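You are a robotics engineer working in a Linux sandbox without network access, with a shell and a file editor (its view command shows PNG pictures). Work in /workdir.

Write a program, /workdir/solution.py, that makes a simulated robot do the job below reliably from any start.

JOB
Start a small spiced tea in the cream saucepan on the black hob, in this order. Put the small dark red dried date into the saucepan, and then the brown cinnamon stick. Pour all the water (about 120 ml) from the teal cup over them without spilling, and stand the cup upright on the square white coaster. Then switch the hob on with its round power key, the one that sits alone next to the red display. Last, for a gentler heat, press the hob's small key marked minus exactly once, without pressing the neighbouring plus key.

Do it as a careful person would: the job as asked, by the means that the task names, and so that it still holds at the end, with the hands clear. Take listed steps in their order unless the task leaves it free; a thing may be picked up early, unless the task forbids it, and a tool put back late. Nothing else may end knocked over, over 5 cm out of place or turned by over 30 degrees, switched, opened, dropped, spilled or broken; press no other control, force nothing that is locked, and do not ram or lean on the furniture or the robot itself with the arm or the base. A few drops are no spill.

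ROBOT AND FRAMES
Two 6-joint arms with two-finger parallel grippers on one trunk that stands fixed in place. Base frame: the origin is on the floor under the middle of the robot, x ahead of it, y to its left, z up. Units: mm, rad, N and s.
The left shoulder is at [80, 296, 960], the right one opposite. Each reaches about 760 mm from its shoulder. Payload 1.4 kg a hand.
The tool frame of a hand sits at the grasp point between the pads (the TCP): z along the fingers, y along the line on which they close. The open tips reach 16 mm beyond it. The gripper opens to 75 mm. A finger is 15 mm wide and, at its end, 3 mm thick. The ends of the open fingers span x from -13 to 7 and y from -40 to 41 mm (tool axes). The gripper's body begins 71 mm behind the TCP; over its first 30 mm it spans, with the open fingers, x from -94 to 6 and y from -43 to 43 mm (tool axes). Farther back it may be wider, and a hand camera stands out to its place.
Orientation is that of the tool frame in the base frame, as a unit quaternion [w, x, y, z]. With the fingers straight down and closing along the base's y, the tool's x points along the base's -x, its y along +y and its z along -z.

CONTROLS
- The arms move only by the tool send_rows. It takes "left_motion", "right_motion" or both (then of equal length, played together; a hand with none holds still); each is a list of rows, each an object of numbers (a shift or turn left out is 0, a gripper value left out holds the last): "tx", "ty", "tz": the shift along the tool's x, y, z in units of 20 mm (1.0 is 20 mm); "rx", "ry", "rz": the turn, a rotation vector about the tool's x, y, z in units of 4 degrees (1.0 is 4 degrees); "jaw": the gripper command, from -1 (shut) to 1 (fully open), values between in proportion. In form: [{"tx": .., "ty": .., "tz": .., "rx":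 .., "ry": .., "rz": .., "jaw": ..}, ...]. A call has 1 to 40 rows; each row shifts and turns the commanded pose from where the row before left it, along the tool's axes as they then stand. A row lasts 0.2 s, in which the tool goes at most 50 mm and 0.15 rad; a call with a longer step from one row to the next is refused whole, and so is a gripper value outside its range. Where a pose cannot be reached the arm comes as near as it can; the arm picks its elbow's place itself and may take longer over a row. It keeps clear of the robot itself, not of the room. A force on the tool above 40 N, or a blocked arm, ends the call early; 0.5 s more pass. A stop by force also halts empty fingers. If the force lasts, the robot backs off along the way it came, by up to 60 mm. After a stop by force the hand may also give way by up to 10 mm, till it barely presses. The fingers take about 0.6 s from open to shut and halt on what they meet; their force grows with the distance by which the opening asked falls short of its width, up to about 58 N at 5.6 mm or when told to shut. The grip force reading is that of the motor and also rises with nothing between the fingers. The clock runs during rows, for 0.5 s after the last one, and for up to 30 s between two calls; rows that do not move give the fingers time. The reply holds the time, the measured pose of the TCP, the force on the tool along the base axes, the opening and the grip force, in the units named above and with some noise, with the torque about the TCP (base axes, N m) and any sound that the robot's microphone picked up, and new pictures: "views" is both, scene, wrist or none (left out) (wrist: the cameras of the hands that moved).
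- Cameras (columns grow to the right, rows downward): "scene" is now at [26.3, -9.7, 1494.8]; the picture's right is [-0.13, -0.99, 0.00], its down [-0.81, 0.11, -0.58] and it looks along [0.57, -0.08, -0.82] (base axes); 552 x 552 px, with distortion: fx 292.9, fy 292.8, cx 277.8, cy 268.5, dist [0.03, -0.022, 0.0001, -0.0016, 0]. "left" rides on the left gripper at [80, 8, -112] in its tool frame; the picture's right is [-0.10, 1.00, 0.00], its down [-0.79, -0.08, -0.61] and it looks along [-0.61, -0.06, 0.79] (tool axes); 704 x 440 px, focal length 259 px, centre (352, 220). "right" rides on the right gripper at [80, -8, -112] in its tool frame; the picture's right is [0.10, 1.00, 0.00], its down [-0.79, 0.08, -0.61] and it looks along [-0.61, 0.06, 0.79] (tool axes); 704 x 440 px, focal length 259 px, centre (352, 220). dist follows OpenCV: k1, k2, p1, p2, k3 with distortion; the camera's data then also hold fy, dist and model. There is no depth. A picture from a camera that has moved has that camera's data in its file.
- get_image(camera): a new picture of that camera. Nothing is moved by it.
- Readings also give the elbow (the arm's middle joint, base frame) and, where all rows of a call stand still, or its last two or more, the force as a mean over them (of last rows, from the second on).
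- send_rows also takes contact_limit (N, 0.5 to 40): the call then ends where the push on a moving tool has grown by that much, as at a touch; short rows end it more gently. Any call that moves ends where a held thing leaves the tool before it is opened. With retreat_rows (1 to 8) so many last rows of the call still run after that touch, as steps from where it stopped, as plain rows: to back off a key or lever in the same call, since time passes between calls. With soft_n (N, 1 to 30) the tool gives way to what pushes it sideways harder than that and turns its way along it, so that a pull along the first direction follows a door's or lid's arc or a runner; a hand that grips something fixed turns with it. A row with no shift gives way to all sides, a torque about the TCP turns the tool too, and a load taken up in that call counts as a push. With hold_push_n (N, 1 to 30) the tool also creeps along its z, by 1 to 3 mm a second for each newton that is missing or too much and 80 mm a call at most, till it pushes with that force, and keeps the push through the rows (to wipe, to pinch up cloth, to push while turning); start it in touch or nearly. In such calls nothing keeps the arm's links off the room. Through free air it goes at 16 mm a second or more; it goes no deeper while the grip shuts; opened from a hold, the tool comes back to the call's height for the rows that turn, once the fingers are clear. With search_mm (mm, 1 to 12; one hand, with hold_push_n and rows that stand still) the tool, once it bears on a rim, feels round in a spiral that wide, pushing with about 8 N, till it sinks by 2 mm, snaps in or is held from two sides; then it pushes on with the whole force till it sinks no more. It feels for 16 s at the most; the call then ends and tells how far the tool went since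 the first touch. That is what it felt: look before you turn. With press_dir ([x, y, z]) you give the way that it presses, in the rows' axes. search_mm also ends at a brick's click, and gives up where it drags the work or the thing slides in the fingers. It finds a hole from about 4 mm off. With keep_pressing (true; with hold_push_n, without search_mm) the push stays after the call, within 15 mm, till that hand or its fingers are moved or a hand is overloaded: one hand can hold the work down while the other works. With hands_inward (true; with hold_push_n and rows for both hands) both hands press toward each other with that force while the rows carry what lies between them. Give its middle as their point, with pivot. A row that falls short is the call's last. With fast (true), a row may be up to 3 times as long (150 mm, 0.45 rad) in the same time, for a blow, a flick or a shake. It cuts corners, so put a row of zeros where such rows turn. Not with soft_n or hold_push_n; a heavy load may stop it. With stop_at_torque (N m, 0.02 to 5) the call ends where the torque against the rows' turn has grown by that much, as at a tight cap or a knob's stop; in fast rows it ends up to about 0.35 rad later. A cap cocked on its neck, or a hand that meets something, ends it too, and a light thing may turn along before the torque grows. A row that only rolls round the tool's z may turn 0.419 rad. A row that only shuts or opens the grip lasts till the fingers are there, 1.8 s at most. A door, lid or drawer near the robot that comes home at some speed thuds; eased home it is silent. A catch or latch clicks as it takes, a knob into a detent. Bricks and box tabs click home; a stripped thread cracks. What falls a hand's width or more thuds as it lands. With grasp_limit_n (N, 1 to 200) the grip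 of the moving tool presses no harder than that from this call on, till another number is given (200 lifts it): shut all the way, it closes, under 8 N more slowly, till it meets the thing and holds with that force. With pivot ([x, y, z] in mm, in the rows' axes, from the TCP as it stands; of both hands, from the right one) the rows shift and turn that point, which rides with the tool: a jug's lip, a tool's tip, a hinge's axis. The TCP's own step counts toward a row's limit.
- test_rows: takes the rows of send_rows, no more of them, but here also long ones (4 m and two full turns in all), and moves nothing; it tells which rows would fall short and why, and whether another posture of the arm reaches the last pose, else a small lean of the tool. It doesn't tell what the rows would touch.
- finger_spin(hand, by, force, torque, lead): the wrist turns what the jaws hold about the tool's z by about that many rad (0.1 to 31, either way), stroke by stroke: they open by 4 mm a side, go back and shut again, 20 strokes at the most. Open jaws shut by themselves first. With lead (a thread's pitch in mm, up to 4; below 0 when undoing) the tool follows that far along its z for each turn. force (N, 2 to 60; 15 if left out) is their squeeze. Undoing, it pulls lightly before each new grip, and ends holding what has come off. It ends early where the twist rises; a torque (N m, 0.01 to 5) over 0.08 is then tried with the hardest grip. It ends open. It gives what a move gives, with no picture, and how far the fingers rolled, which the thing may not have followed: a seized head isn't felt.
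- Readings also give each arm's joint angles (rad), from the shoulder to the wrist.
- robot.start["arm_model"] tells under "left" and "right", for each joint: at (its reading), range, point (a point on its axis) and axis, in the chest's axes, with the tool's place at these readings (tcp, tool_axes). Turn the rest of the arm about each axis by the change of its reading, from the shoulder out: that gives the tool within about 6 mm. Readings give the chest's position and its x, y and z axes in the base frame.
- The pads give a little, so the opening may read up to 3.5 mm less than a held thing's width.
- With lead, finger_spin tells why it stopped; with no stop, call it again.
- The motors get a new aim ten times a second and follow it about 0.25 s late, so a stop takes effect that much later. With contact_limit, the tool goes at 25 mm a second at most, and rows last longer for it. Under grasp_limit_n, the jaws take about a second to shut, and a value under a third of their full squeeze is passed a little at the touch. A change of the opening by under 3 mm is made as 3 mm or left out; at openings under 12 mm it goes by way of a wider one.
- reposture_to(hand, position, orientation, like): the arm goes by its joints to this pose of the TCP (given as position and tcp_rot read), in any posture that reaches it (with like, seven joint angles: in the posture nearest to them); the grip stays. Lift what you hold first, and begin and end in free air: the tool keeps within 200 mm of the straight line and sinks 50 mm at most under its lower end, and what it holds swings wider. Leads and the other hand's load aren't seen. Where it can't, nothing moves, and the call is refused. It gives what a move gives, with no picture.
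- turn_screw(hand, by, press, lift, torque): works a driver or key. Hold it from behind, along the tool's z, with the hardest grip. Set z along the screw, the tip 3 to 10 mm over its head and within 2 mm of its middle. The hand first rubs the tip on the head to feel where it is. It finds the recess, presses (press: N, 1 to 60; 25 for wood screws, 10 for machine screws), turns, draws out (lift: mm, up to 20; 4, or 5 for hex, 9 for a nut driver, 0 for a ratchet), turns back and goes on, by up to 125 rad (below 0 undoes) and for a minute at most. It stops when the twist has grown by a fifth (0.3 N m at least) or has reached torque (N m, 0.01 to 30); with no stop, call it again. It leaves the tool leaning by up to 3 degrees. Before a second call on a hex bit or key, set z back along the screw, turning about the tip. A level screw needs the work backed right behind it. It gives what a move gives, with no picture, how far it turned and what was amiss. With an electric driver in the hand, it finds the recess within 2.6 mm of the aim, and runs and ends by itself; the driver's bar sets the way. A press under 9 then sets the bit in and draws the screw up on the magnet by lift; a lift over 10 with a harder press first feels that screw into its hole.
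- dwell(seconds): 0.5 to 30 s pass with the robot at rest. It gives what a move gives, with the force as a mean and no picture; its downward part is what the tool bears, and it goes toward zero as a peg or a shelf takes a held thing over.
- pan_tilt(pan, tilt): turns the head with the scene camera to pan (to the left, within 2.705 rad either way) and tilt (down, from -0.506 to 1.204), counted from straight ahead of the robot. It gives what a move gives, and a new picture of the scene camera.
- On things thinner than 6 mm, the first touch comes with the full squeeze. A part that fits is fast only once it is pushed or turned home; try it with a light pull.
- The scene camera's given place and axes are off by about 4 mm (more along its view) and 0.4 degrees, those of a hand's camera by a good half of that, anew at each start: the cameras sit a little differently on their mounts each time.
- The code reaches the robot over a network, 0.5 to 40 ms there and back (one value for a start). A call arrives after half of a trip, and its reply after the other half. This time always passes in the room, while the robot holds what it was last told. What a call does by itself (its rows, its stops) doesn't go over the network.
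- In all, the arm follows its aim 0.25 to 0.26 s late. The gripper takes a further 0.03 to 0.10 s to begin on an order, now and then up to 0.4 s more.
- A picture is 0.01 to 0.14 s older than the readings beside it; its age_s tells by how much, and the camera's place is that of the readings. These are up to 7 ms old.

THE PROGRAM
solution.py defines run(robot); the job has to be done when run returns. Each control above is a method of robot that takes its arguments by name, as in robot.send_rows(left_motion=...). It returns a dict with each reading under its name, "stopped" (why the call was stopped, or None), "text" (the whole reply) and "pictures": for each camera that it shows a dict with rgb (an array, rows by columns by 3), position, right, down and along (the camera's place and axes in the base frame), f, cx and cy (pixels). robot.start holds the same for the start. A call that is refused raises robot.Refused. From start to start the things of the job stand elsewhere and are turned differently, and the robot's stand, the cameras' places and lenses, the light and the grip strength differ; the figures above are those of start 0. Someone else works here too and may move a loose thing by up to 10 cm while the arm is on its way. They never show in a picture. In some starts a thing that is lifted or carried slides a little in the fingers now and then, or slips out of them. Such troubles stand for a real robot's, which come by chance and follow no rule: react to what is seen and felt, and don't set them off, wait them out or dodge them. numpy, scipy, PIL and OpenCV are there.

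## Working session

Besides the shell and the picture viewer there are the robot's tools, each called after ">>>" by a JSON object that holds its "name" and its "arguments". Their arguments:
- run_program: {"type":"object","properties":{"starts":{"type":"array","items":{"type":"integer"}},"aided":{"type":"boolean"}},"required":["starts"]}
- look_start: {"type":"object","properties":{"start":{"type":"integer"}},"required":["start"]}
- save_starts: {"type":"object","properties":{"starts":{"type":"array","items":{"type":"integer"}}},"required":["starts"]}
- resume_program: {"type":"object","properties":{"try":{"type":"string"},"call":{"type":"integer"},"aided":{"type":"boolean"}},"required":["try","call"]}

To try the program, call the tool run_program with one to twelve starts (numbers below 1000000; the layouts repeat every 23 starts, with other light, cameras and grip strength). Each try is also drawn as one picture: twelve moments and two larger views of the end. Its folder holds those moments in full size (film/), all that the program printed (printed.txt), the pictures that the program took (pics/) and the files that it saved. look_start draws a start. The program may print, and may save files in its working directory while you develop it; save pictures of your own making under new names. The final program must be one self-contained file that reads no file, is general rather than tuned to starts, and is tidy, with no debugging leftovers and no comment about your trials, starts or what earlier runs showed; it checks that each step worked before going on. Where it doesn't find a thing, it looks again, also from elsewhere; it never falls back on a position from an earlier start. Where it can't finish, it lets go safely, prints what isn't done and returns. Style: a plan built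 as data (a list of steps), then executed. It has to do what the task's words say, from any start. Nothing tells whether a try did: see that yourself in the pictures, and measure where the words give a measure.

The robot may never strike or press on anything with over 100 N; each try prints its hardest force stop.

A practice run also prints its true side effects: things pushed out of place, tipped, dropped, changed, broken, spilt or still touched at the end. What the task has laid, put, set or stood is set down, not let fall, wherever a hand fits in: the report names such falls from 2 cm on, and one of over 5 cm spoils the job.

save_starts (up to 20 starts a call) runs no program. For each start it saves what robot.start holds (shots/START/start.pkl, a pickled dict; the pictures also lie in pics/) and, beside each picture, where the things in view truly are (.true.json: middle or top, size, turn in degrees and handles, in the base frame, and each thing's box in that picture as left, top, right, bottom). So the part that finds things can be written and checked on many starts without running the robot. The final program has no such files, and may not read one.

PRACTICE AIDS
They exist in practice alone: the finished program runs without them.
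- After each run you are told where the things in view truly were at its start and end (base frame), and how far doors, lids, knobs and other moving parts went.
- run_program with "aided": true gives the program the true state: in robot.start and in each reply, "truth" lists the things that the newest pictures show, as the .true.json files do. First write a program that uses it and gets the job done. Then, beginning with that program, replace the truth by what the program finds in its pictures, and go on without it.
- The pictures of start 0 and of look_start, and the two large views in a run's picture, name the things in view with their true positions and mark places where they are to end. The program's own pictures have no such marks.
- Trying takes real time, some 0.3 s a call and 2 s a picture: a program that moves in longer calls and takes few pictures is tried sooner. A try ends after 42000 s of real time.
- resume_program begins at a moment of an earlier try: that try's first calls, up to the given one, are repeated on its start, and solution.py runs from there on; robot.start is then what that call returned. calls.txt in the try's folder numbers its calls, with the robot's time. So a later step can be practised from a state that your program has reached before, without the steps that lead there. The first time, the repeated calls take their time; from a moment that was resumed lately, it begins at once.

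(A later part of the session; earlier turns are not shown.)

```bash
cd /workdir && cat dev/src/50_world.py
```

```text
# ---------------------------------------------------------------- what the robot believes

@dataclass
class Spot:
    """A patch of a picture, and the place (x, y, turn) and height at which a thing would look like it."""
    patch: Patch
    place: np.ndarray
    height: float
    fit: float


@dataclass
class Held:
    """A thing in a hand, and its pose in the tool frame as it was taken."""
    name: str
    origin: np.ndarray
    frame: np.ndarray


class World:
    """The places of the things and the errors of arms and cameras, kept up to date from pictures."""
    ARM_ERRORS = {"offset": np.array([1.5, 2.5, 4.0, 5.0, 2.5, 6.0]) * DEG,
                  "play": np.full(6, 0.15 * DEG),
                  "sag": np.full(3, 0.5 * DEG),
                  "wander": np.array([0.12, 0.15, 0.2, 0.3, 0.3, 0.4]) * DEG,
                  "mount": np.r_[2.0, 2.0, 2.5, np.full(3, 0.25 * DEG)]}
    TCP_ERROR = 7.0
    SCENE_MOUNT = np.r_[4.0, 4.0, 6.0, np.full(3, 0.4 * DEG)]
    SLIP = np.r_[2.5, 1.5, 2.5, np.array([1.5, 4.0, 1.5]) * DEG]
    MEMORY = 0.7    # the joint travel over which the wander is forgotten

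    def __init__(self, robot):
        self.robot, self.est = robot, Estimate()
        self.arms = [Arm(robot, name) for name in ("left", "right")]
        self.heights = {}       # of the things found, over the worktop
        self.seen = set()       # the things that the last picture showed
        self.keys = dict(KEYS)
        self.est.reset("level", 750, [40])
        self.est.reset("scene mount", 0, self.SCENE_MOUNT)
        for arm in self.arms:
            for part, spread in self.ARM_ERRORS.items():
                self.est.reset(f"{arm.name} {part}", -0.2 * DEG * (part == "play"), spread)
            self.est = self.est.refined([arm.name + " offset"], lambda e: self.tool(arm, e)[0] - arm.kin.pose(arm.q)[0],
                                        np.full(3, self.TCP_ERROR), 0, self.est)

    @property
    def level(self):
        return self.est["level"][0]

    def errors(self, arm, q, way, est=None):
        """True joint angles minus motor angles."""
        offset, play, sag, wander = ((est or self.est)[f"{arm.name} {part}"] for part in list(self.ARM_ERRORS)[:4])
        reach = norm(np.array(arm.kin.chain(q)[0])[:, :2] - arm.kin.base[:2])
        levers = (reach[3:].mean() - reach[:3]) / (400, 300, 150) - 1
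        fresh = np.exp(-norm(q - arm.seen_at) / self.MEMORY)
        return offset + play * way + wander * fresh + np.r_[0, sag * levers, 0, 0]

    def joints(self, arm, est=None):
        return arm.q + self.errors(arm, arm.q, arm.way, est)

    def tool(self, arm, est=None):
        return arm.kin.pose(self.joints(arm, est))

    def in_hand(self, arm, est=None):
        slip = (est or self.est)[arm.held.name + " slip"]
        swivel = rotation(slip[3:])
        return swivel @ arm.held.origin + slip[:3], swivel @ arm.held.frame

    def holder(self, name):
        return next((arm for arm in self.arms if arm.held and arm.held.name == name), None)

    def pose(self, name, est=None):
        """The middle of a thing's foot, and its axes."""
        est, arm = est or self.est, self.holder(name)
        if arm:
            (position, tool), (origin, frame) = self.tool(arm, est), self.in_hand(arm, est)
            return position + tool @ origin, tool @ frame
        x, y, yaw = est[name]
        return np.array([x, y, est["level"][0] + self.heights[name]]), turn(2, yaw)

    def placed(self, name, points, est=None):
        origin, frame = self.pose(name, est)
        return origin + points @ frame.T

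    def put(self, name, place, height, spread=30.0):
        self.est.reset(name, place, [spread, spread, spread * DEG])
        self.heights[name] = height

    def forget(self, name):
        self.heights.pop(name, None)

    def middle(self):
        """The middle of the job's things that have been found."""
        places = [self.pose(name)[0] for name in JOB_THINGS if name in self.heights]
        if not places:
            raise Failed("none of the things is to be seen")
        return np.mean(places, axis=0)

    def take_up(self, arm, name):
        """Note that a thing is now in the hand, where the closing fingers have pushed it."""
        (position, tool), (origin, frame) = self.tool(arm), self.pose(name)
        origin, frame = tool.T @ (origin - position), tool.T @ frame
        if KINDS[name].period:
            frame = turn(2, -np.arctan(frame[1, 0] / frame[0, 0])) @ frame
        arm.held = Held(name, origin - Y * (origin + frame @ KINDS[name].shape.mean(axis=0))[1], frame)
        self.est.reset(name + " slip", 0, self.SLIP)

    def let_go(self, arm):
        name = arm.held.name
        origin, frame = self.pose(name)
        arm.held = None
        self.put(name, np.r_[origin[:2], np.arctan2(frame[1, 0], frame[0, 0])], self.support(name, lambda _: origin))

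    def support(self, name, point_at):
        """The height of what a thing rests on, if at each height it would be at `point_at(height)`."""
        if name == "pan":
            return HOB_HEIGHT
        rests = {"pan": (HOB_HEIGHT + PAN_FLOOR, lambda p: norm(p) < PAN_RADIUS),
                 "hob": (HOB_HEIGHT, lambda p: all(abs(p) < HOB_HALF)),
                 "coaster": (COASTER_HEIGHT, lambda p: all(abs(p) < COASTER_HALF))}
        for other in {"date": rests, "stick": rests, "cup": ["coaster"]}.get(name, ()):
            if other in self.heights:
                (origin, frame), (height, contains) = self.pose(other), rests[other]
                if contains(((point_at(height) - origin) @ frame)[:2]):
                    return height
        return 0.0

    def obstacles(self):
        """Pairs of a name and the function that gives the distance of points from that thing."""
        makers = {"pan": lambda o, f: [pot(o)],
                  "hob": lambda o, f: [block(o, f, HOB_HALF, HOB_HEIGHT + 2)],
                  "cup": lambda o, f: [post(o, CUP_FOOT, CUP_RIM, CUP_HEIGHT)],
                  "date": lambda o, f: [post(o, 12, 12, 18)],
                  "stick": lambda o, f: [block(o, f, (35, 6), 12)],
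                  "jug": lambda o, f: [post(o, 52, 70, 245), block(o + f[:, 0] * 85, f, (42, 20), 215)],
                  "kettle": lambda o, f: [post(o, 92, 62, 238), block(o + f[:, 0] * 85, f, (36, 20), 203)]}
        found = [("robot", block(np.zeros(3), np.eye(3), PLATFORM[:2], PLATFORM[2]))]
        for name, make in makers.items():
            if name in self.heights and not self.holder(name):
                found += [(name, distance) for distance in make(*self.pose(name))]
        return found

    # ------------------------------------------------------------ looking

    def look(self, arm=None):
        """Take a picture with an arm's camera, or else with the head's, and learn from it."""
        still = arm or self.arms[0]
        reply = self.robot.send_rows(**{still.name + "_motion": [STILL]}, views="wrist" if arm else "scene")
        for each in self.arms:
            each.take(reply)
        view = View(self, Picture(reply["pictures"][arm.name if arm else "scene"]), arm)
        view.study()
        return view


class View:
    """One picture, matched with what the robot believes."""
    FARTHEST_MOVE = 150

    def __init__(self, world, picture, arm):
        self.world, self.picture, self.arm = world, picture, arm
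        for each in world.arms:
            world.est.fade(each.name + " wander", np.exp(-norm(each.q - each.seen_at) / world.MEMORY),
                           world.ARM_ERRORS["wander"])
            each.seen_at = each.q
        self.robot_mask = self.robot_pixels()

    def camera(self, est=None):
        est, stated = est or self.world.est, self.picture.stated
        position, axes = stated.position, stated.axes
        if self.arm:
            (read, read_tool), (true, tool) = self.arm.kin.pose(self.arm.q), self.world.tool(self.arm, est)
            position, axes = true + tool @ read_tool.T @ (position - read), tool @ read_tool.T @ axes
        mount = est[(self.arm.name if self.arm else "scene") + " mount"]
        return Camera(position + axes @ mount[:3], axes @ rotation(mount[3:]), stated.focal, stated.centre)

    def robot_pixels(self):
        mask, camera = self.picture.blank(), self.camera()
        for arm in self.world.arms:
            (*links, position), _, tool = arm.kin.chain(self.world.joints(arm))
            for part in fingers(arm.opening) + [RAILS]:
                if camera.depth(position + part @ tool.T).min() > 10:
                    paint(mask, camera.project(position + part @ tool.T))
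            balls = hand_spheres(arm.opening)
            balls[:, :3] = position + balls[:, :3] @ tool.T
            for *centre, radius in [] if arm is self.arm else np.vstack([balls, spheres(48, 25, *links)]):
                depth = camera.depth(np.array(centre))
                if depth > radius + 20:
                    at = np.clip(camera.project(np.array(centre)), -5000, 5000).astype(int)
                    cv2.circle(mask, at.tolist(), int(1.15 * radius * camera.focal[0] / depth), 1, -1)
        return cv2.dilate(mask, disc(7 if self.arm else 3))

    def shows(self, name, camera, points):
        """Which points of a thing are in the picture with nothing in front of them."""
        world, pixels, mask = self.world, camera.project(points), self.robot_mask
        for arm in world.arms:
            if arm.held and arm.held.name != name:
                load = camera.project(world.placed(arm.held.name, KINDS[arm.held.name].shape))
                mask = mask | cv2.dilate(paint(self.picture.blank(), load), disc(7))
        free = (sample_at(mask, pixels, 1.0) == 0) & (camera.depth(points) > 40)
        free &= ((pixels > 8) & (pixels < self.picture.size - 9)).all(axis=1)
        ways, along = camera.position - points, np.arange(8.0, 330, 7)
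        rays = points[:, None] + ways[:, None] * np.minimum(along / norm(ways)[:, None], 1)[..., None]
        for other, distance in world.obstacles():
            if other != name:
                free &= (distance(*rays.transpose(2, 0, 1)) > np.minimum(0.2 * along - 2, 4)).all(axis=1)
        return free

    def fitted(self, name, camera, patch, height, yaw):
        """The spot at which a thing with this turn covers the patch best."""
        kind, frame, picture = KINDS[name], turn(2, yaw), self.picture
        shape = kind.shape @ frame.T
        z = self.world.level + height + shape[:, 2].mean()
        target = camera.on_level(middle(patch.outline), z)
        origin = target - shape.mean(axis=0)
        for _ in range(3):
            model = picture.silhouette(camera, origin + shape)
            if model is not None:
                origin += target - camera.on_level(middle(model), z)
        fit = overlap(patch.outline, picture.silhouette(camera, origin + shape))
        if kind.black:
            fit -= excess(sample_at(picture.image[..., 0], camera.project(origin + kind.black @ frame.T)).mean(), 0.4)
        return Spot(patch, np.r_[origin[:2], yaw], height, fit)

    def plausible(self, name, point, patch):
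        """Whether the thing could be at this point: within reach, and a small one on the worktop or the hob."""
        world = self.world
        if point[0] < PLATFORM[0] or min(norm((point - arm.kin.base)[:2]) for arm in world.arms) > 800:
            return False
        if name in world.heights and norm(point[:2] - world.est[name][:2]) > self.FARTHEST_MOVE:
            return False
        if name not in ("date", "stick", "coaster"):
            return True
        return ("hob" in world.heights and 30 < norm(point - world.placed("hob", DISPLAY)) < 700
                and (patch.worktop > 0.5 or point[2] > world.level + HOB_HEIGHT))

    def spot(self, name, camera):
        """The spot in the picture that is most likely the thing, or None."""
        world, kind, spots = self.world, KINDS[name], []
        half = world.level + kind.shape[:, 2].mean()
        for patch in self.picture.patches(kind, self.robot_mask):
            height = world.support(name, lambda h: camera.on_level(middle(patch.outline), half + h))
            if self.plausible(name, camera.on_level(middle(patch.outline), half + height), patch):
                yaw = long_axis(camera.on_level(patch.outline, half + height)[:, :2])
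                spots.append(self.fitted(name, camera, patch, height, yaw))
                if kind.period not in (0, np.pi) and spots[-1].fit > -1 and patch.size > 8:
                    spots += [self.fitted(name, camera, patch, height, yaw)
                              for yaw in np.arange(0, kind.period, 7.5 * DEG)]
        last = world.est[name][:2] if name in world.heights else None
        return max((spot for spot in spots if spot.fit > kind.sure), default=None,
                   key=lambda spot: spot.fit - (0 if last is None else norm(spot.place[:2] - last) / 600))

    def find_hob(self):
        """Find the hob by its red display in a row with three light keys on black."""
        world, camera, best, least = self.world, self.camera(), None, 0.08
        light = cv2.GaussianBlur(self.picture.image[..., 1], (0, 0), 1.5)
        keys, frames = np.array(list(KEYS.values())) - DISPLAY, turn(2, np.arange(360) * DEG)
        around = keys[:, None] + circle(23, 0, 6)
        body = corners((-110, -50, 10, 70, 120), (-100, -70), (HOB_HEIGHT,)) - DISPLAY
        for patch in self.picture.patches(GLOW, self.robot_mask):
            display = camera.on_level(middle(patch.outline), world.level + DISPLAY[2])
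            if not self.plausible("hob", display, patch):
                continue
            on_keys, beside, behind = (sample_at(light, camera.project(display + np.einsum("aij,...j->a...i", frames, p)),
                                                 np.nan) for p in (keys, around, body))
            score = (on_keys - np.median(beside, axis=2) - excess(beside.mean(axis=2), 0.6)).min(axis=1)
            score = np.nan_to_num(score - excess(behind.std(axis=1), 0.12) - excess(np.median(behind, axis=1), 0.6))
            if score.max() > least:
                yaw = score.argmax() * DEG
                best, least = np.r_[(display - turn(2, yaw) @ DISPLAY)[:2], yaw], score.max()
        if best is not None:
            world.put("hob", best, 0.0, 15)
            self.hob_score = least

    def spot_sighting(self, name, spot, camera):
        centre = KINDS[name].shape.mean(axis=0)
        point = np.r_[spot.place[:2], self.world.level + spot.height] + turn(2, spot.place[2]) @ centre
        return Sighting.of_spot(name, centre, camera.project(point), 1 + spot.patch.size * (1 - spot.fit) / 4)

    def edge_sightings(self, est, reach):
        """What the picture shows of the outlines and keys near where `est` has them."""
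        world, camera, found = self.world, self.camera(est), []
        for name, kind in KINDS.items():
            if name not in world.heights or (self.arm and kind.rough > 2):
                continue
            points = world.placed(name, kind.shape, est)
            if camera.depth(points).min() < 20:
                continue
            weights, normals = outline(camera, points, 28)
            free = self.shows(name, camera, weights @ points)
            if free.sum() < 6:
                continue
            weights, normals, pixels = weights[free], normals[free], camera.project(weights[free] @ points)
            rough = kind.rough * camera.focal[0] / camera.depth(points).mean()
            offsets = self.picture.edges(kind, pixels, normals, np.ceil(reach + rough))
            clear = np.isfinite(offsets)
            if clear.mean() > 0.6 and clear.sum() >= 6:
                pixels = pixels + normals * offsets[:, None]
                found.append(Sighting(name, weights[clear] @ kind.shape, pixels[clear], normals[clear],
                                      np.hypot(0.5, rough), np.hypot(0.3, 0.5 * rough), np.hypot(0.5, rough)))
        if "hob" in world.heights:
            for key in np.array(list(KEYS.values())):
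                rim = world.placed("hob", key + circle(KEY_RADIUS + 2, 0, 8), est)
                pixel = self.picture.ring(camera, rim.mean(axis=0), 12) if self.shows("hob", camera, rim).all() else None
                if pixel is not None:
                    found.append(Sighting.of_spot("hob", key, pixel, 0.6))
        return found

    def explain(self, sightings, guess):
        """The world's estimate refined by the sightings."""
        world = self.world
        if not sightings:
            return guess
        names, arms = {"level", "scene mount"}, {self.arm}
        for sighting in sightings:
            arms.add(world.holder(sighting.name))
            names.add(sighting.name + " slip" * bool(world.holder(sighting.name)))
        names |= {f"{arm.name} {part}" for arm in arms if arm for part in world.ARM_ERRORS}

        def misses(est):
            camera = self.camera(est)
            return np.concatenate([((camera.project(world.placed(s.name, s.points, est)) - s.pixels) * s.normals).sum(1)
                                   for s in sightings])

        noise = np.concatenate([np.full(len(s.points), s.noise) for s in sightings])
        shared = block_diag(*[s.shift ** 2 * s.normals @ s.normals.T + s.swell ** 2 for s in sightings])
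        return world.est.refined(sorted(names), misses, noise, shared, guess)

    def study(self):
        """Line the picture up by patches of colour, notice what is new or has moved, then refine by edges."""
        world, camera, spots = self.world, self.camera(), {}
        if "hob" not in world.heights:
            self.find_hob()
        for name, kind in KINDS.items():
            known = name in world.heights
            spot = None if world.holder(name) or (self.arm and known and kind.rough > 2) else self.spot(name, camera)
            if spot and not known and spot.patch.whole:
                world.put(name, spot.place, spot.height)
            if spot and name in world.heights:
                spots[name] = spot
        marks = [self.spot_sighting(name, spot, camera) for name, spot in spots.items() if spot.patch.whole]
        guess = self.explain(marks, world.est)
        camera = self.camera(guess)
        for name, spot in spots.items():
            expected = self.picture.silhouette(camera, world.placed(name, KINDS[name].shape, guess))
            if overlap(spot.patch.outline, expected) < spot.fit - 0.2 and (moved := self.spot(name, camera)):
                world.put(name, moved.place, moved.height)
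                guess = self.explain(marks, world.est)
            elif name in ("date", "stick", "cup"):
                world.est.loosen(name, (0.3, 0.3, DEG))
        for reach in (6, 3):
            sightings = self.edge_sightings(guess, reach)
            guess = self.explain(sightings, guess)
        world.est = guess if sightings else world.est
        world.seen = {sighting.name for sighting in sightings} | set(spots)
```

```bash
cd /workdir && cat dev/src/70_job.py dev/src/80_cup.py dev/src/90_run.py
```

```text
# ---------------------------------------------------------------- the job

class Job:
    """The skills that the plan's steps are made of."""
    SQUEEZE = {"date": 14.0, "stick": 14.0, "cup": 25.0}
    TILTS = np.array([28, 44, 60, 76, 92, 108]) * DEG     # the water stays in at the first and is out at the last
    FEASIBLE = 60   # the highest cost of a pose that is still used

    def __init__(self, robot):
        self.robot, self.world = robot, World(robot)
        self.hands = [Hand(self.world, arm) for arm in self.world.arms]

    def use(self, *points):
        """The hand that is best placed for these points, made ready; the other one rests."""
        hand = min(self.hands, key=lambda h: max(norm((point - h.kin.base)[:2]) for point in points))
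        for other in self.hands:
            if other is not hand:
                other.rest()
        hand.calibrate()
        return hand

    def holding(self, name):
        return next((hand for hand in self.hands if hand.arm is self.world.holder(name)), None)

    # ------------------------------------------------------------ finding

    def turn_head(self, point):
        head = np.array(self.robot.start["pictures"]["scene"]["position"])
        self.robot.pan_tilt(pan=float(np.arctan2(point[1], point[0])),
                            tilt=float(np.clip(np.arctan2(head[2] - point[2], norm(point[:2])), 0.5, 1.2)))

    def survey(self):
        for hand in self.hands:
            if not hand.resting:
                hand.unfold_blind()
        self.world.look()
        self.find(*JOB_THINGS)
        self.turn_head(self.world.middle())
        self.world.look()

    def find(self, *names):
        """Look for those of the things whose places are not known, with the head and then with a hand."""
        world = self.world

        def missing():
            return [name for name in names if name not in world.heights]

        if missing():
            for hand in self.hands:
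                hand.rest()
            for bearing in (0.0, -0.5, 0.5):
                if missing():
                    self.turn_head(turn(2, bearing) @ (500, 0, world.level))
                    world.look()
        for shift in [np.zeros(3), *circle(130, 0, 5)]:
            if missing():
                target = world.middle() + shift
                self.use(target).look_at(target, 380, floor=Hand.TALLEST)
        if missing():
            raise Failed("not found: " + ", ".join(missing()))

    def watch(self, hand, name):
        """Look at a thing that the hand has come to. Returns whether it is still about where it was."""
        world = self.world
        origin, frame = world.pose(name)
        hand.look()
        if name not in world.seen:
            world.look()
        if name not in world.seen:
            hand.look_at(origin, 280)
            if name not in world.seen:
                world.forget(name)
                raise Again(f"the {name} is no longer where it was")
            return False
        now, now_frame = world.pose(name)
        return norm(now - origin) < 15 and (not KINDS[name].period or abs(frame[:, 0] @ now_frame[:, 0]) > 0.93)

    def close_in(self, hand, name, plan, distances, without=()):
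        """Come up to a pose by stages, looking at each one; plan anew whenever the thing has been moved.

        `plan()` gives a function of the distance still to go that returns joint angles for the newest estimate.
        """
        for _ in range(5):
            stage = plan()
            hand.travel(stage(distances[0]))
            if not self.watch(hand, name):
                continue
            for distance in distances[1:]:
                hand.go([stage(distance)], 0.6, within=3)
                if not self.watch(hand, name):
                    break
            else:
                return stage
        raise Again(f"the {name} does not stay in its place")

    def feasible(self, found, what):
        parameters, cost = found
        if cost > self.FEASIBLE:
            raise Again(f"there is no room to {what}")
        return parameters

    def close_on(self, hand, name):
        """Shut the fingers on a thing and check that they have it."""
        hand.arm.grip(0, self.SQUEEZE[name])
        if not -5 < hand.arm.opening - WIDTHS[name] < 10:
            hand.arm.grip(hand.arm.opening + 25)
            raise Again(f"the fingers missed the {name}")
        self.world.take_up(hand.arm, name)

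    # ------------------------------------------------------------ date and cinnamon

    def pinch_pose(self, name, heading, lean, side):
        """The tool's pose with the thing between the fingertips and the lower tip just over what it lies on."""
        origin, frame = self.world.pose(name)
        tool = pointing(np.arctan2(frame[1, 0], frame[0, 0]) + heading, lean, side)
        lowest = (np.vstack(fingers(WIDTHS[name] + 10)) @ tool[..., 2, :, None]).min(axis=(-2, -1))
        position = origin - tool @ (TIP - 5 * Z)
        position[..., 2] = origin[2] + 1 - lowest
        return position, tool

    def pick(self, name):
        world = self.world
        hand = self.use(world.pose(name)[0], world.pose("pan")[0])
        opening = WIDTHS[name] + 26
        hand.arm.grip(opening)

        def plan():
            space = hand.space(opening=opening, without=(name, "hob") if world.heights[name] > 10 else (name,))

            def cost(x):
                position, tool = self.pinch_pose(name, *x.T)
                askew = abs(np.sin(x[:, 0])) * (120 if name == "stick" else 50)
                return (space.pose_cost(position, tool, 14, 0) + space.pose_cost(position + 90 * Z, tool, 25) + askew
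                        + 8 * abs(x[:, 1] - (0.45 if name == "stick" else 0.2)) + 100 * abs(x[:, 2]))

            choice = self.feasible(search(cost, (-1.6, -0.8, -0.1), (4.7, 0.8, 0.1)), f"take the {name}")

            def stage(height):
                position, tool = self.pinch_pose(name, *choice)
                return hand.joints(position + height * Z, tool)
            return stage

        stage = self.close_in(hand, name, plan, (90, 25))
        hand.go([stage(8)], 0.4, within=2)
        hand.go([stage(-1)], 0.3, touching=True)
        self.close_on(hand, name)
        hand.rise(70, 0.6)
        hand.look()
        return hand

    def lower_into_pan(self, hand, name):
        """Bring the held thing down to the pan's floor, with the rim between the hand's body and its camera."""
        world = self.world

        def plan():
            origin, frame = world.in_hand(hand.arm)
            centre = origin + frame @ KINDS[name].shape.mean(axis=0)
            space = hand.space(opening=WIDTHS[name] + 14, load=(name, origin, frame, 6.0))
            away = world.pose("pan")[0] - hand.kin.base

            def joints(x):
                tool = pointing(np.arctan2(away[1], away[0]) + x[..., 3], x[..., 4], x[..., 5], x[..., 6])
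                return hand.kin.joints(world.pose("pan")[0] + x[..., :3] - tool @ centre, tool)

            def cost(x):
                q, far = joints(x)
                return (space.cost(q, far, 9) + sum(space.cost(raised(q, angle), far, 9) for angle in (0.04, 0.09))
                        + 0.5 * x[:, 2] + 2 * excess(norm(x[:, :2]), 65) + 0.03 * norm(x[:, :2]))

            choice = self.feasible(search(cost, (-70, -70, 12, -0.6, 0, -0.4, -0.5), (70, 70, 48, 0.6, 1.3, 0.4, 0.5),
                                          34), f"put the {name} into the pan")
            return lambda height: raised(joints(choice)[0], height / norm(away[:2]))

        self.close_in(hand, "pan", plan, (130,))
        stage = self.close_in(hand, "pan", plan, (80,))
        hand.go([stage(25)], 0.4, within=3)
        hand.go([stage(0)], 0.3, touching=True)
        return stage

    def in_pan(self, name):
        return self.world.heights.get(name) == HOB_HEIGHT + PAN_FLOOR

    def put_in_pan(self, name):
        world, hand = self.world, self.holding(name)
        if not hand:
            self.find("pan", name)
            if self.in_pan(name):
                return
            hand = self.pick(name)
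        stage = self.lower_into_pan(hand, name)
        world.let_go(hand.arm)
        hand.arm.grip(WIDTHS[name] + 14)
        hand.go([stage(40), stage(130)], 0.6)
        hand.look_at(world.pose(name)[0] + 8 * Z, 280)
        if name not in world.seen:
            world.forget(name)
            self.find(name)
        if not self.in_pan(name):
            raise Again(f"the {name} is not in the pan")

    # ------------------------------------------------------------ the cup

    def standing_pose(self, name, heading, origin, frame):
        """The tool's pose when a cup with this pose in the hand stands upright in the cup's or the coaster's place."""
        foot = self.world.pose(name)[0] + Z * COASTER_HEIGHT * (name == "coaster")
        tool = turn(2, heading) @ np.swapaxes(frame, -1, -2)
        return foot - (tool @ origin[..., None])[..., 0], tool

    @staticmethod
    def cup_grip(pitch, height):
        """The cup's pose in a hand that comes down on it from the side by `pitch`, camera uppermost."""
        frame = np.swapaxes(pointing(0.0, np.pi / 2 - pitch, 0.0, np.pi), -1, -2)
        return -frame[..., 2] * np.asarray(height)[..., None], frame

    def take_cup(self):
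        world = self.world
        self.find("cup", "coaster", "pan")
        hand = self.use(*(world.pose(name)[0] for name in ("cup", "coaster", "pan")))
        hand.arm.grip(OPEN)

        def plan():
            space = hand.space(opening=OPEN, without=("cup",))

            def cost(x):
                total = 25 * abs(x[:, 2] - 48 * DEG) + 0.2 * abs(x[:, 3] - 55)
                for name, heading, weight in (("cup", x[:, 0], 1.0), ("coaster", x[:, 1], 0.5)):
                    position, tool = self.standing_pose(name, heading, *self.cup_grip(x[:, 2], x[:, 3]))
                    total += weight * sum(space.pose_cost(position - back * tool[..., 2], tool, 20, 12) for back in (0, 90))
                return total

            heading, _, pitch, height = self.feasible(
                search(cost, (-3.5, -3.5, 35 * DEG, 45), (3.5, 3.5, 62 * DEG, 68), 28), "take the cup")

            def stage(back):
                position, tool = self.standing_pose("cup", heading, *self.cup_grip(pitch, height))
                return hand.joints(position - back * tool[:, 2], tool)
            return stage

        stage = self.close_in(hand, "cup", plan, (100, 55))
        hand.go([stage(40)], 0.3, within=2)
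        hand.go([stage(0)], 0.3, within=2.5)
        self.close_on(hand, "cup")
        hand.rise(45, 0.4)
        hand.look()
        world.look()
        return hand

    def plan_pour(self, hand):
        """A function from the cup's tilt to joint angles that keep its lip low over the pan."""
        space, (origin, frame) = hand.space(), self.world.in_hand(hand.arm)
        first, last = self.TILTS[0], self.TILTS[-1]

        def course(x, tilt):
            return x[..., :5] + x[..., 5:] * (tilt - first) / (last - first)

        def joints(x, tilt):
            at = course(x, tilt)
            tipped = turn(2, at[..., 3]) @ turn(1, tilt)
            tool = tipped @ turn(2, at[..., 4]) @ frame.T
            lip = self.world.pose("pan")[0] + PAN_HEIGHT * Z + at[..., :3]
            return hand.kin.joints(lip - tipped @ (CUP_RIM, 0, CUP_HEIGHT) - tool @ origin, tool)

        def cost(x):
            total, before = 0, None
            for tilt in self.TILTS:
                (q, far), at = joints(x, tilt), course(x, tilt)
                total += space.cost(q, far, 16) + (0 if before is None else 2 * norm(q - before) ** 2)
                before = q
                if tilt > first:
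                    lands = norm(at[:, :2] + 20 * turn(2, at[:, 3])[:, :2, 0])
                    total += 0.04 * (lands + at[:, 2]) + excess(np.maximum(lands, norm(at[:, :2])), 55)
            return total

        choice = self.feasible(search(cost, (-110, -110, 0, -4, -4, -90, -90, -110, -1.3, -1.3),
                                      (110, 110, 120, 4, 4, 90, 90, 20, 1.3, 1.3), 60), "pour")
        return lambda tilt: joints(choice, tilt)[0]

    def pour(self):
        world = self.world
        hand = self.holding("cup") or self.take_cup()
        axis = world.in_hand(hand.arm)[1][:, 2]

        def too_steep(q):
            return excess(np.arccos((hand.kin.pose(q)[1] @ axis)[..., 2]), self.TILTS[0] + DEG) / DEG * 3

        tipped = self.plan_pour(hand)
        hand.travel(tipped(self.TILTS[0]), 25, too_steep, pace=0.5)
        hand.look()
        world.look()
        tilts = np.linspace(self.TILTS[0], self.TILTS[-1], 14)
        hand.go([tipped(tilt) for tilt in tilts[:3]], 0.4, within=5)
        for part in np.array_split(tilts[3:], 4):
            hand.go([tipped(tilt) for tilt in part], 0.3)
            hand.look()
        self.robot.dwell(seconds=2)
        world.look()
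        hand.go([tipped(tilt) for tilt in tilts[::-2]])
        hand.look()

    def stand_cup(self):
        world = self.world
        hand = self.holding("cup") or self.take_cup()
        world.look()

        def plan():
            space = hand.space(opening=OPEN, load=())

            def cost(x):
                position, tool = self.standing_pose("coaster", x[:, 0], *world.in_hand(hand.arm))
                return (space.pose_cost(position, tool, 20, 10) + space.pose_cost(position + 60 * Z, tool, 30)
                        + space.pose_cost(position - 90 * tool[..., 2], tool, 20)
                        + 2 * norm(hand.joints(position, tool) - hand.q))

            heading, = self.feasible(search(cost, [-np.pi], [np.pi], 6), "stand the cup on the coaster")

            def stage(height):
                position, tool = self.standing_pose("coaster", heading, *world.in_hand(hand.arm))
                return hand.joints(position + height * Z, tool)
            return stage

        stage = plan()
        hand.travel(stage(60))
        hand.look()
        world.look()
        hand.go([stage(12)], 0.4, within=3)
        hand.go([stage(-8)], 0.2, touching=True)
        world.let_go(hand.arm)
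        hand.arm.grip(OPEN)
        position, tool = hand.pose
        hand.glide(position - 95 * tool[:, 2], tool, 0.4)
        hand.look()

# ---------------------------------------------------------------- the plan

@dataclass(frozen=True)
class Step:
    what: str
    skill: object
    arguments: tuple = ()


PLAN = [
    Step("find the things", Job.survey),
    Step("put the date into the saucepan", Job.put_in_pan, ("date",)),
    Step("put the cinnamon stick into the saucepan", Job.put_in_pan, ("stick",)),
    Step("pour the water over them", Job.pour),
    Step("stand the cup on the coaster", Job.stand_cup),
]
ATTEMPTS = 5


def carry_out(job, step):
    for _ in range(ATTEMPTS):
        try:
            return step.skill(job, *step.arguments)
        except Again as trouble:
            print(f"{step.what}: {trouble}")
    raise Failed("it went amiss too often")


def run(robot):
    job = Job(robot)
    for number, step in enumerate(PLAN):
        try:
            carry_out(job, step)
        except (Failed, robot.Refused) as reason:
            print(f"Stopped, as {reason}. Not done: " + "; ".join(left.what for left in PLAN[number:]))
            return
    print("The tea is started.")
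```

```bash
cd /workdir && cat dev/hooks.py dev/x_cup.py dev/truthlib.py; ls runs/008_start10 runs/008_start10/film
```

```text
# ================= DEV HOOKS
import time as _t, sys as _s, traceback as _tb, pickle as _pk
_T={}; _L=open('log.txt','w'); _N=[0]; _REC=[]
def log(*a): print(*a,file=_L,flush=True)
def _who(k=2):
    f=_s._getframe(k); out=[]
    while f and len(out)<4:
        if f.f_code.co_name not in('<lambda>','_send','_look','send','follow','_go','_search','_fol'): out.append(f.f_code.co_name)
        f=f.f_back
    return '<'.join(out[:3])
def _overlay(view,scale=1):
    w=view.world; im=np.ascontiguousarray(np.clip(view.picture.image*[170,160,142],0,255).astype(np.uint8)[...,::-1]); cam=view.camera()
    e=cv2.morphologyEx(view.robot_mask,cv2.MORPH_GRADIENT,np.ones((2,2),np.uint8)); im[e>0]=(200,0,200); f=lambda p:np.round(p*8).astype(np.int32)
    for n in w.heights:
        P=w.placed(n,KINDS[n].shape if n in KINDS else corners((-145,145),(-175,175),(48,)))
        if cam.depth(P).min()>10: cv2.polylines(im,[f(hull(cam.project(P)))],True,(0,255,0) if n in w.seen else (0,0,255),1,cv2.LINE_AA,3)
    return im
_look0=World.look
def _look(w,*src):
    a=src[-1] if src else None; b=w.tool(a)[0] if a else None; t=_t.process_time()
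    v=_look0(w,*src); r=w.arms[0].reply; _T.update({t['name']:t for t in r.get('truth',[])}); _N[0]+=1
    cv2.imwrite('v%02d.jpg'%_N[0],_overlay(v))
    c=_T.get('tooth mug')
    if c and w.holder('cup'): o,F=w.pose('cup'); log('      cup true',c['centre'],'tilt',c.get('tilt'),{k:v for k,v in c.items() if k not in('name','centre','size','yaw','tilt','foot_top_z')},'est',(o+F[:,2]*50).round(),'tilt %.0f'%np.degrees(np.arccos(F[2,2])))
    held=''.join(' %s slip %s'%(x.held.name,np.round(w.est[x.held.name+' slip']/[1,1,1,DEG,DEG,DEG]).astype(int)) for x in w.arms if x.held)
    log('LOOK%02d'%_N[0],a.name[0] if a else 's',_who(),report(w,_T,JOB_THINGS) if _T else sorted(w.seen),('shift %s'%(w.tool(a)[0]-b).round(1)) if a else '',held)
    return v
World.look=_look
_send0=Arm.send
def _send(a,rows,**o):
    st=_send0(a,rows,**o); r=a.reply; _T.update({t['name']:t for t in r.get('truth',[])})
    extra=[l for l in r['text'].split('\n') if 'sound' in l.lower() or 'heard' in l.lower()]
    log('  %5.1f'%r['time_s'],a.name[0],_who(),len(rows),o or '',np.round(r[a.name+'_position']).astype(int),'w%.1f g%.0f'%(a.opening,r[a.name+'_grip_force']),'F',np.round(r[a.name+'_ft_force']).astype(int),st or '',*extra)
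    return st
Arm.send=_send
_go0=Hand.go
def _go(h,path,*a,**k):
    _go0(h,path,*a,**k); p,R=h.pose; p1,R1=h.kin.pose(path[-1]); log('      at',p.round().astype(int),'off',(p-p1).round(1),'%.1fdeg'%np.degrees(norm(rotation_vector(R.T@R1))),'gap %.0f/%.0f'%tuple(h.space().gaps(h.q)),'q',h.q.round(2))
Hand.go=_go
_search0=search
def search(*a,**k):
    t=_t.process_time(); x,c=_search0(*a,**k); log('    search',_who(),'cost %.1f'%c,np.round(x,2) if len(x)<9 else '','%.1fs'%(_t.process_time()-t)); return x,c
_fol0=Arm.follow
def _fol(a,path,pace=1.0,touching=False,**o):
    b=(a.aim.copy(),a.q.copy(),a.way.copy(),a.aims(path,pace)); st=_fol0(a,path,pace,touching,**o)
    _REC.append(dict(arm=a.name,aim0=b[0],q0=b[1],way0=b[2],aims=b[3],q1=a.q.copy(),goal=path[-1],touch=touching,stopped=st,held=a.held and a.held.name)); return st
Arm.follow=_fol
_run0=run
def run(robot):
    try: _run0(robot)
    except Exception: _tb.print_exc(limit=-4)
    _pk.dump(_REC,open('rec.pkl','wb')); print('cpu %.0f s, looks %d'%(_t.process_time(),_N[0]))
PLAN=[p for p in PLAN if 'put' not in p.what]
def true_places(T):
    """name -> (x,y,yaw) from a dict of truth records"""
    P={}; r=np.radians
    for n,k,dy in(('date','dried jujube',90),('stick','cinnamon quill',90),('cup','tooth mug',0),('coaster','blank coaster',0)):
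        if k in T: P[n]=np.r_[T[k]['centre'][:2],r(T[k]['yaw']+dy)]
    for n,k,d in(('pan','saucepan',-75.5),('kettle','kettle base',0),('jug','water jug',-29)):
        if k in T: y=r(T[k]['yaw']); P[n]=np.r_[np.array(T[k]['centre'][:2])+d*np.array([np.cos(y),np.sin(y)]),y]
    if 'hob minus key' in T and 'hob plus key' in T:
        a,b=(np.array(T[k]['centre'][:2]) for k in('hob minus key','hob plus key')); y=np.round(np.arctan2(*(b-a)[::-1])/r(5))*r(5)
        P['hob']=np.r_[a-turn(2,y)[:2,:2]@[-100,-140],y]
    return P
def report(w,T,names=None):
    out=['z%+.1f'%(w.level-740)]
    for n,p in true_places(T).items():
        if names and n not in names or w.holder(n): continue
        if n not in w.heights: out.append(n+':NONE'); continue
        d=w.est[n]-p; per=KINDS[n].period if n in KINDS else 2*np.pi
        out.append('%s%s %.0f,%.0f'%(n[:3],'' if n in w.seen else '?',d[0],d[1])+('/%.0f'%np.degrees((d[2]+per/2)%per-per/2) if per else ''))
    return ' '.join(out)
runs/008_start10:
calls.txt
film
film.png
log.txt
pics
printed.txt
rec.pkl
solution.py
v01.jpg
v02.jpg
v03.jpg
v04.jpg
v05.jpg
v06.jpg
v07.jpg
v08.jpg
v09.jpg
v10.jpg
v11.jpg
v12.jpg
v13.jpg
v14.jpg
v15.jpg
v16.jpg
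v17.jpg
v18.jpg
v19.jpg
v20.jpg

runs/008_start10/film:
00_0s.png
01_11s.png
02_13s.png
03_19s.png
04_30s.png
05_39s.png
06_49s.png
07_61s.png
08_73s.png
09_80s.png
10_86s.png
11_96s.png
```

```bash
cd /workdir && cut -c1-260 runs/008_start10/log.txt | sed -n 14,200p
```

```text
LOOK03 l look<look_at<calibrate z-1.5 dat -3,-1/-2 sti -3,-1/-1 cup -4,-3 coa -4,-1/0 pan -7,-3 hob -4,-2/-0 shift [-5.8 -2.8 -1.1] 
    search look_at<calibrate<use cost 4.9 [ 0.56  0.46  1.05  1.38  1.65 -0.7 ] 0.2s
   23.1 l go<travel<look_at 14  [ 431  124 1029] w75.0 g0 F [-1  1 -1] 
      at [ 427  122 1029] off [ 1.8  2.6 -4.7] 0.6deg gap 162/266 q [ 0.55  0.46  1.06  1.37  1.65 -0.71]
LOOK04 l look<look_at<calibrate z-2.5 dat -3,-1/0 sti -3,-1/-1 cup? -4,-2 coa -4,-1/0 pan -7,-2 hob -4,-2/-0 shift [ 0.9 -0.3  0.8] 
   25.0 l grip<take_cup<pour 2 {'grasp_limit_n': 200} [ 431  124 1029] w75.0 g0 F [-1  1 -1] 
    search plan<close_in<take_cup cost 0.0 [ 1.3  -2.01  0.84 55.  ] 0.5s
   28.0 l go<travel<close_in 10  [459 168 859] w75.0 g0 F [-4  4  1] 
      at [458 162 865] off [-0.9 -2.  -1.5] 0.7deg gap 37/105 q [ 0.65  0.96  1.17  1.32  2.24 -1.07]
LOOK05 l look<watch<close_in z+0.7 dat -2,-3/0 sti? -2,-3/-1 cup -3,-4 coa? -3,-2/0 pan? -6,-4 hob? -3,-3/-0 shift [ 1.3 -1.  -1.4] 
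   30.2 l go<close_in<take_cup 4  [469 202 832] w75.0 g0 F [ 2 -3 -1] 
      at [470 192 836] off [ 0.9  0.5 -0.4] 0.6deg gap 10/71 q [ 0.59  0.97  1.28  1.17  2.26 -1.16]
LOOK06 l look<watch<close_in z-0.1 dat? -3,-3/0 sti? -2,-3/-1 cup -3,-4 coa? -3,-2/0 pan? -6,-4 hob? -3,-4/-0 shift [-0.4  1.3 -1.5] 
   32.2 l go<take_cup<pour 3  [472 210 823] w75.0 g0 F [ 2 -2 -1] 
      at [472 201 826] off [ 0.8 -0.2  1.2] 0.4deg gap 6/63 q [ 0.56  0.97  1.32  1.1   2.26 -1.18]
   33.7 l go<take_cup<pour 5  [477 236 791] w75.0 g0 F [0 0 2] 
      at [478 227 796] off [ 0.1 -0.2  0.7] 0.3deg gap 5/32 q [ 0.51  0.99  1.42  0.94  2.28 -1.25]
   35.4 l grip<close_on<take_cup 2 {'grasp_limit_n': 25.0} [477 237 790] w60.8 g22 F [-2  0  2] 
   37.0 l go<glide<rise 5  [476 237 830] w60.8 g22 F [ 1 -1 -3] 
      at [477 229 832] off [-0.5  0.8 -7. ] 0.4deg gap 51/38 q [ 0.51  0.91  1.41  1.03  2.28 -1.26]
      cup true [479.0, 230.0, 828.0] tilt 1 {} est [477. 228. 827.] tilt 0
LOOK07 l look<take_cup<pour z-0.2 dat? -2,-3/0 sti? -2,-3/-1 coa? -3,-2/0 pan? -6,-4 hob? -3,-4/-0 shift [ 0.  -0.  -0.4]  cup slip [-1  0  0  0  0  0]
      cup true [479.0, 230.0, 828.0] tilt 1 {} est [477. 228. 827.] tilt 0
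LOOK08 s take_cup<pour<carry_out z-0.3 dat -2,-3/0 sti -2,-3/-0 coa -3,-2/0 pan -6,-4 hob -3,-4/-0   cup slip [0 0 0 0 0 0]
    search plan_pour<pour<carry_out cost 19.9  1.8s
    search route<travel<pour cost 3.7 [ 0.52  0.88  0.88  1.2   2.33 -1.79] 1.6s
   47.4 l go<travel<pour 24  [630 -19 957] w60.8 g22 F [-6  6 -1] 
      at [623 -26 958] off [-4.9  1.3  0.2] 1.3deg gap 37/158 q [ 0.73  1.14  0.6   0.72  2.23 -1.91]
      cup true [629.0, -23.0, 953.0] tilt 26 {} est [625. -27. 952.] tilt 26
LOOK09 l look<pour<carry_out z-0.1 dat -1,-3/1 sti -2,-2/0 coa? -2,-2/0 pan -4,-4 hob? -1,-3/-0 shift [ 1.6  1.4 -1.9]  cup slip [-1 -1  0  0  0  0]
      cup true [629.0, -23.0, 953.0] tilt 26 {} est [625. -26. 952.] tilt 26
LOOK10 s pour<carry_out<run z+0.1 dat? -0,-3/1 sti -2,-1/0 coa -2,-1/0 pan -4,-3 hob -2,-3/-0   cup slip [-1 -1  0  0  0  0]
   51.3 l go<pour<carry_out 8  [645 -16 941] w60.8 g22 F [ 1 -1 -3] 
   52.2 l go<pour<carry_out 2  [647 -20 964] w60.8 g22 F [ 6 -5 -2] 
   53.1 l go<pour<carry_out 2  [645 -21 965] w60.8 g22 F [-5  4 -1] 
   54.0 l go<pour<carry_out 2  [648 -19 944] w60.8 g22 F [-10   9  -3] 
      at [642 -27 943] off [  1.5   0.8 -10.1] 0.8deg gap 24/143 q [ 0.7   1.15  0.65  0.54  2.15 -1.75]
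   57.2 l go<pour<carry_out 13  [653 -17 937] w60.6 g21 F [-6  4 -4] 
      at [648 -25 935] off [ -3.8  -0.7 -10.7] 1.2deg gap 19/144 q [ 0.65  1.04  0.87  0.33  1.93 -1.5 ]
      cup true [651.0, -22.0, 933.0] tilt 54 {} est [647. -29. 932.] tilt 58
LOOK11 l look<pour<carry_out z-0.8 dat? -0,-3/1 sti? -2,-1/0 coa? -1,-2/0 pan -3,-4 hob -1,-3/-0 shift [-1.1 -0.3 -1.1]  cup slip [-1 -1 -1  0 -2  0]
   61.5 l go<pour<carry_out 14  [669  -5 944] w60.4 g22 F [ 6 -4 -2] 
      at [665 -13 941] off [3.1 1.1 3.8] 0.6deg gap 41/165 q [ 0.54  0.95  1.    0.18  1.59 -1.25]
      cup true [667.0, -9.0, 939.0] tilt 72 {} est [663. -18. 941.] tilt 79
LOOK12 l look<pour<carry_out z-1.1 dat? 0,-3/1 sti? -1,-1/0 coa? -1,-2/0 pan? -3,-4 hob? -1,-4/-0 shift [-0.  -0.1 -0.2]  cup slip [-2 -1 -2  0 -3  0]
   65.6 l go<pour<carry_out 14  [678  11 953] w60.2 g20 F [-6  2  0] 
      at [676   1 948] off [ 4.9 -0.8 21.3] 2.9deg gap 58/169 q [ 0.4   0.92  1.06  0.06  1.15 -1.01]
      cup true [678.0, 6.0, 950.0] tilt 91 {} est [673.  -3. 950.] tilt 99
LOOK13 l look<pour<carry_out z-1.2 dat? 0,-3/1 sti? -1,-1/0 coa? -1,-2/0 pan? -3,-4 hob? -1,-4/-0 shift [-0.  -0.1 -0. ]  cup slip [-2 -1 -2  0 -4  0]
   69.2 l go<pour<carry_out 11  [681  25 917] w60.2 g20 F [-8  3  0] 
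      at [680  15 911] off [ 1.6 -0.9 -6.6] 0.2deg gap 15/119 q [ 0.29  1.07  0.93  0.07  0.8  -0.86]
      cup true [682.0, 20.0, 915.0] tilt 101 {} est [677.  13. 915.] tilt 111
LOOK14 l look<pour<carry_out z-1.2 dat? 0,-3/1 sti? -1,-1/0 coa? -1,-2/0 pan? -3,-4 hob? -1,-4/-0 shift [-0.  -0.1  0. ]  cup slip [-2 -1 -2  1 -4  0]
      cup true [682.0, 20.0, 915.0] tilt 101 {} est [679.  18. 913.] tilt 111
LOOK15 s pour<carry_out<run z-2.1 dat 1,-3/0 sti -1,-1/-0 coa -1,-1/-0 pan -2,-4 hob -0,-4/-0   cup slip [-2  0 -4  1 -4  0]
   78.0 l go<pour<carry_out 20  [643 -24 961] w60.0 g20 F [-7  6 -2] 
      at [639 -30 956] off [ 2.1 -1.8  2.4] 0.8deg gap 38/159 q [ 0.71  1.17  0.57  0.63  2.17 -1.84]
      cup true [642.0, -27.0, 958.0] tilt 34 {} est [636. -33. 955.] tilt 34
LOOK16 l look<pour<carry_out z-2.1 dat? 1,-3/0 sti -0,-2/-0 coa? -0,-1/-0 pan -2,-4 hob? 0,-4/-0 shift [0.7 0.6 1.3]  cup slip [-2 -1 -4  1 -4  0]
      cup true [642.0, -27.0, 958.0] tilt 34 {} est [635. -34. 955.] tilt 34
LOOK17 s stand_cup<carry_out<run z-1.9 dat? 1,-3/0 sti -0,-1/-0 coa -1,-1/-0 pan -2,-4 hob -0,-4/-0   cup slip [-2 -1 -4  1 -4  0]
    search plan<stand_cup<carry_out cost 2.8 [0.02] 0.1s
    search route<travel<stand_cup cost 4.0 [ 0.8   1.06  0.64  0.64  2.26 -1.93] 1.5s
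   84.5 l go<travel<stand_cup 13  [348  76 849] w59.6 g21 F [ 2 -3 -2] 
      at [350  68 849] off [-2.9  2.7 -5.5] 0.3deg gap 60/58 q [ 1.06  0.83  1.55  1.13  2.31 -1.03]
      cup true [352.0, 73.0, 852.0] tilt 14 {} est [345.  68. 846.] tilt 1
LOOK18 l look<stand_cup<carry_out z-2.6 dat -0,-2/0 sti -1,-2/-0 coa? -2,-1/-0 pan? -3,-4 hob -1,-4/-0 shift [-1.3  3.9 -0.3]  cup slip [-2 -1 -4  1 -5  1]
      cup true [352.0, 73.0, 852.0] tilt 14 {} est [345.  68. 846.] tilt 1
LOOK19 s stand_cup<carry_out<run z-2.6 dat? -0,-2/0 sti? -1,-2/-0 coa? -2,-1/-0 pan -3,-4 hob -1,-4/-0   cup slip [-2 -1 -4  1 -5  1]
   87.8 l go<stand_cup<carry_out 5  [354  65 808] w59.6 g21 F [0 4 1] 
   88.7 l go<stand_cup<carry_out 2  [350  71 803] w59.6 g21 F [0 0 1] 
   89.6 l go<stand_cup<carry_out 2  [354  66 806] w59.6 g20 F [ 0  0 -3] 
      at [354  63 807] off [ 1.4 -2.   0.2] 0.6deg gap 54/16 q [ 1.06  0.94  1.54  1.02  2.33 -1.02]
   91.0 l go<stand_cup<carry_out 4  [354  68 795] w59.6 g21 F [-1  2  4] 
      at [353  63 797] off [ 1.2 -2.  10.3] 0.9deg gap 52/6 q [ 1.06  0.96  1.55  0.98  2.33 -1.03]
   92.3 l grip<stand_cup<carry_out 2 {'grasp_limit_n': 200} [354  68 795] w74.6 g0 F [0 0 0] 
   94.8 l go<glide<stand_cup 10  [308  15 867] w74.6 g0 F [-1  6  0] 
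      at [308  11 868] off [-0.1  0.1  6.4] 0.3deg gap 32/96 q [ 1.22  0.94  1.27  1.4   2.27 -0.84]
LOOK20 l look<stand_cup<carry_out z-2.6 dat? 1,-2/0 sti -0,-1/-1 cup -1,-1 coa -1,-1/-0 pan? -2,-4 hob -0,-4/-0 shift [ 0.8 -0.8 -0.4] 
```

View /workdir/runs/008_start10/film.png

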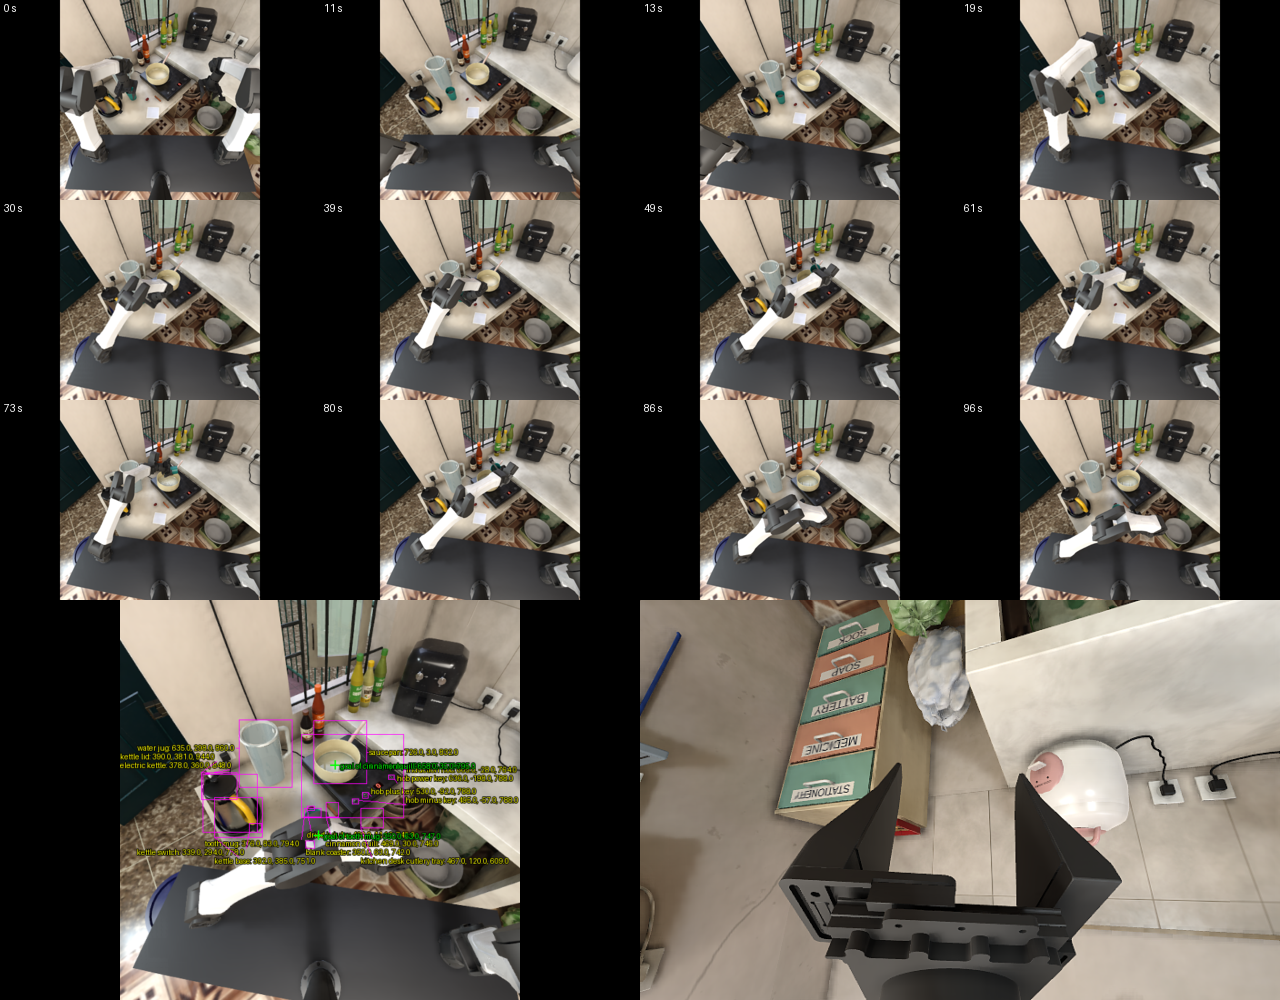

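```bash
cd /workdir && cat dev/mont.py; python3 - <<'P'
import cv2,numpy as np
ims=[cv2.imread(f'runs/008_start10/v{n:02d}.jpg') for n in (6,7,9,11,12,14,16,18,20)]
ims=[cv2.resize(i,(563,352)) for i in ims]
cv2.imwrite('view/m.jpg',np.vstack([np.hstack(ims[k:k+3]) for k in (0,3,6)]))
P
```

```text
import sys,cv2,numpy as np
def mont(files,out,cols=3,scale=1,crop=None):
    ims=[]
    for f in files:
        im=cv2.imread(f) if isinstance(f,str) else f
        if crop: im=im[crop[1]:crop[3],crop[0]:crop[2]]
        if scale!=1: im=cv2.resize(im,None,fx=scale,fy=scale,interpolation=cv2.INTER_CUBIC if scale>1 else cv2.INTER_AREA)
        im=im.copy()
        if isinstance(f,str): cv2.putText(im,f[-34:],(3,14),0,0.45,(0,255,255),1)
        ims.append(im)
    h=max(i.shape[0] for i in ims); w=max(i.shape[1] for i in ims)
    rows=(len(ims)+cols-1)//cols
    M=np.zeros((rows*h,cols*w,3),np.uint8)
    for k,i in enumerate(ims): M[k//cols*h:k//cols*h+i.shape[0],k%cols*w:k%cols*w+i.shape[1]]=i
    cv2.imwrite(out,M)
if __name__=='__main__':
    mont(sys.argv[4:],sys.argv[1],int(sys.argv[2]),float(sys.argv[3]))
```

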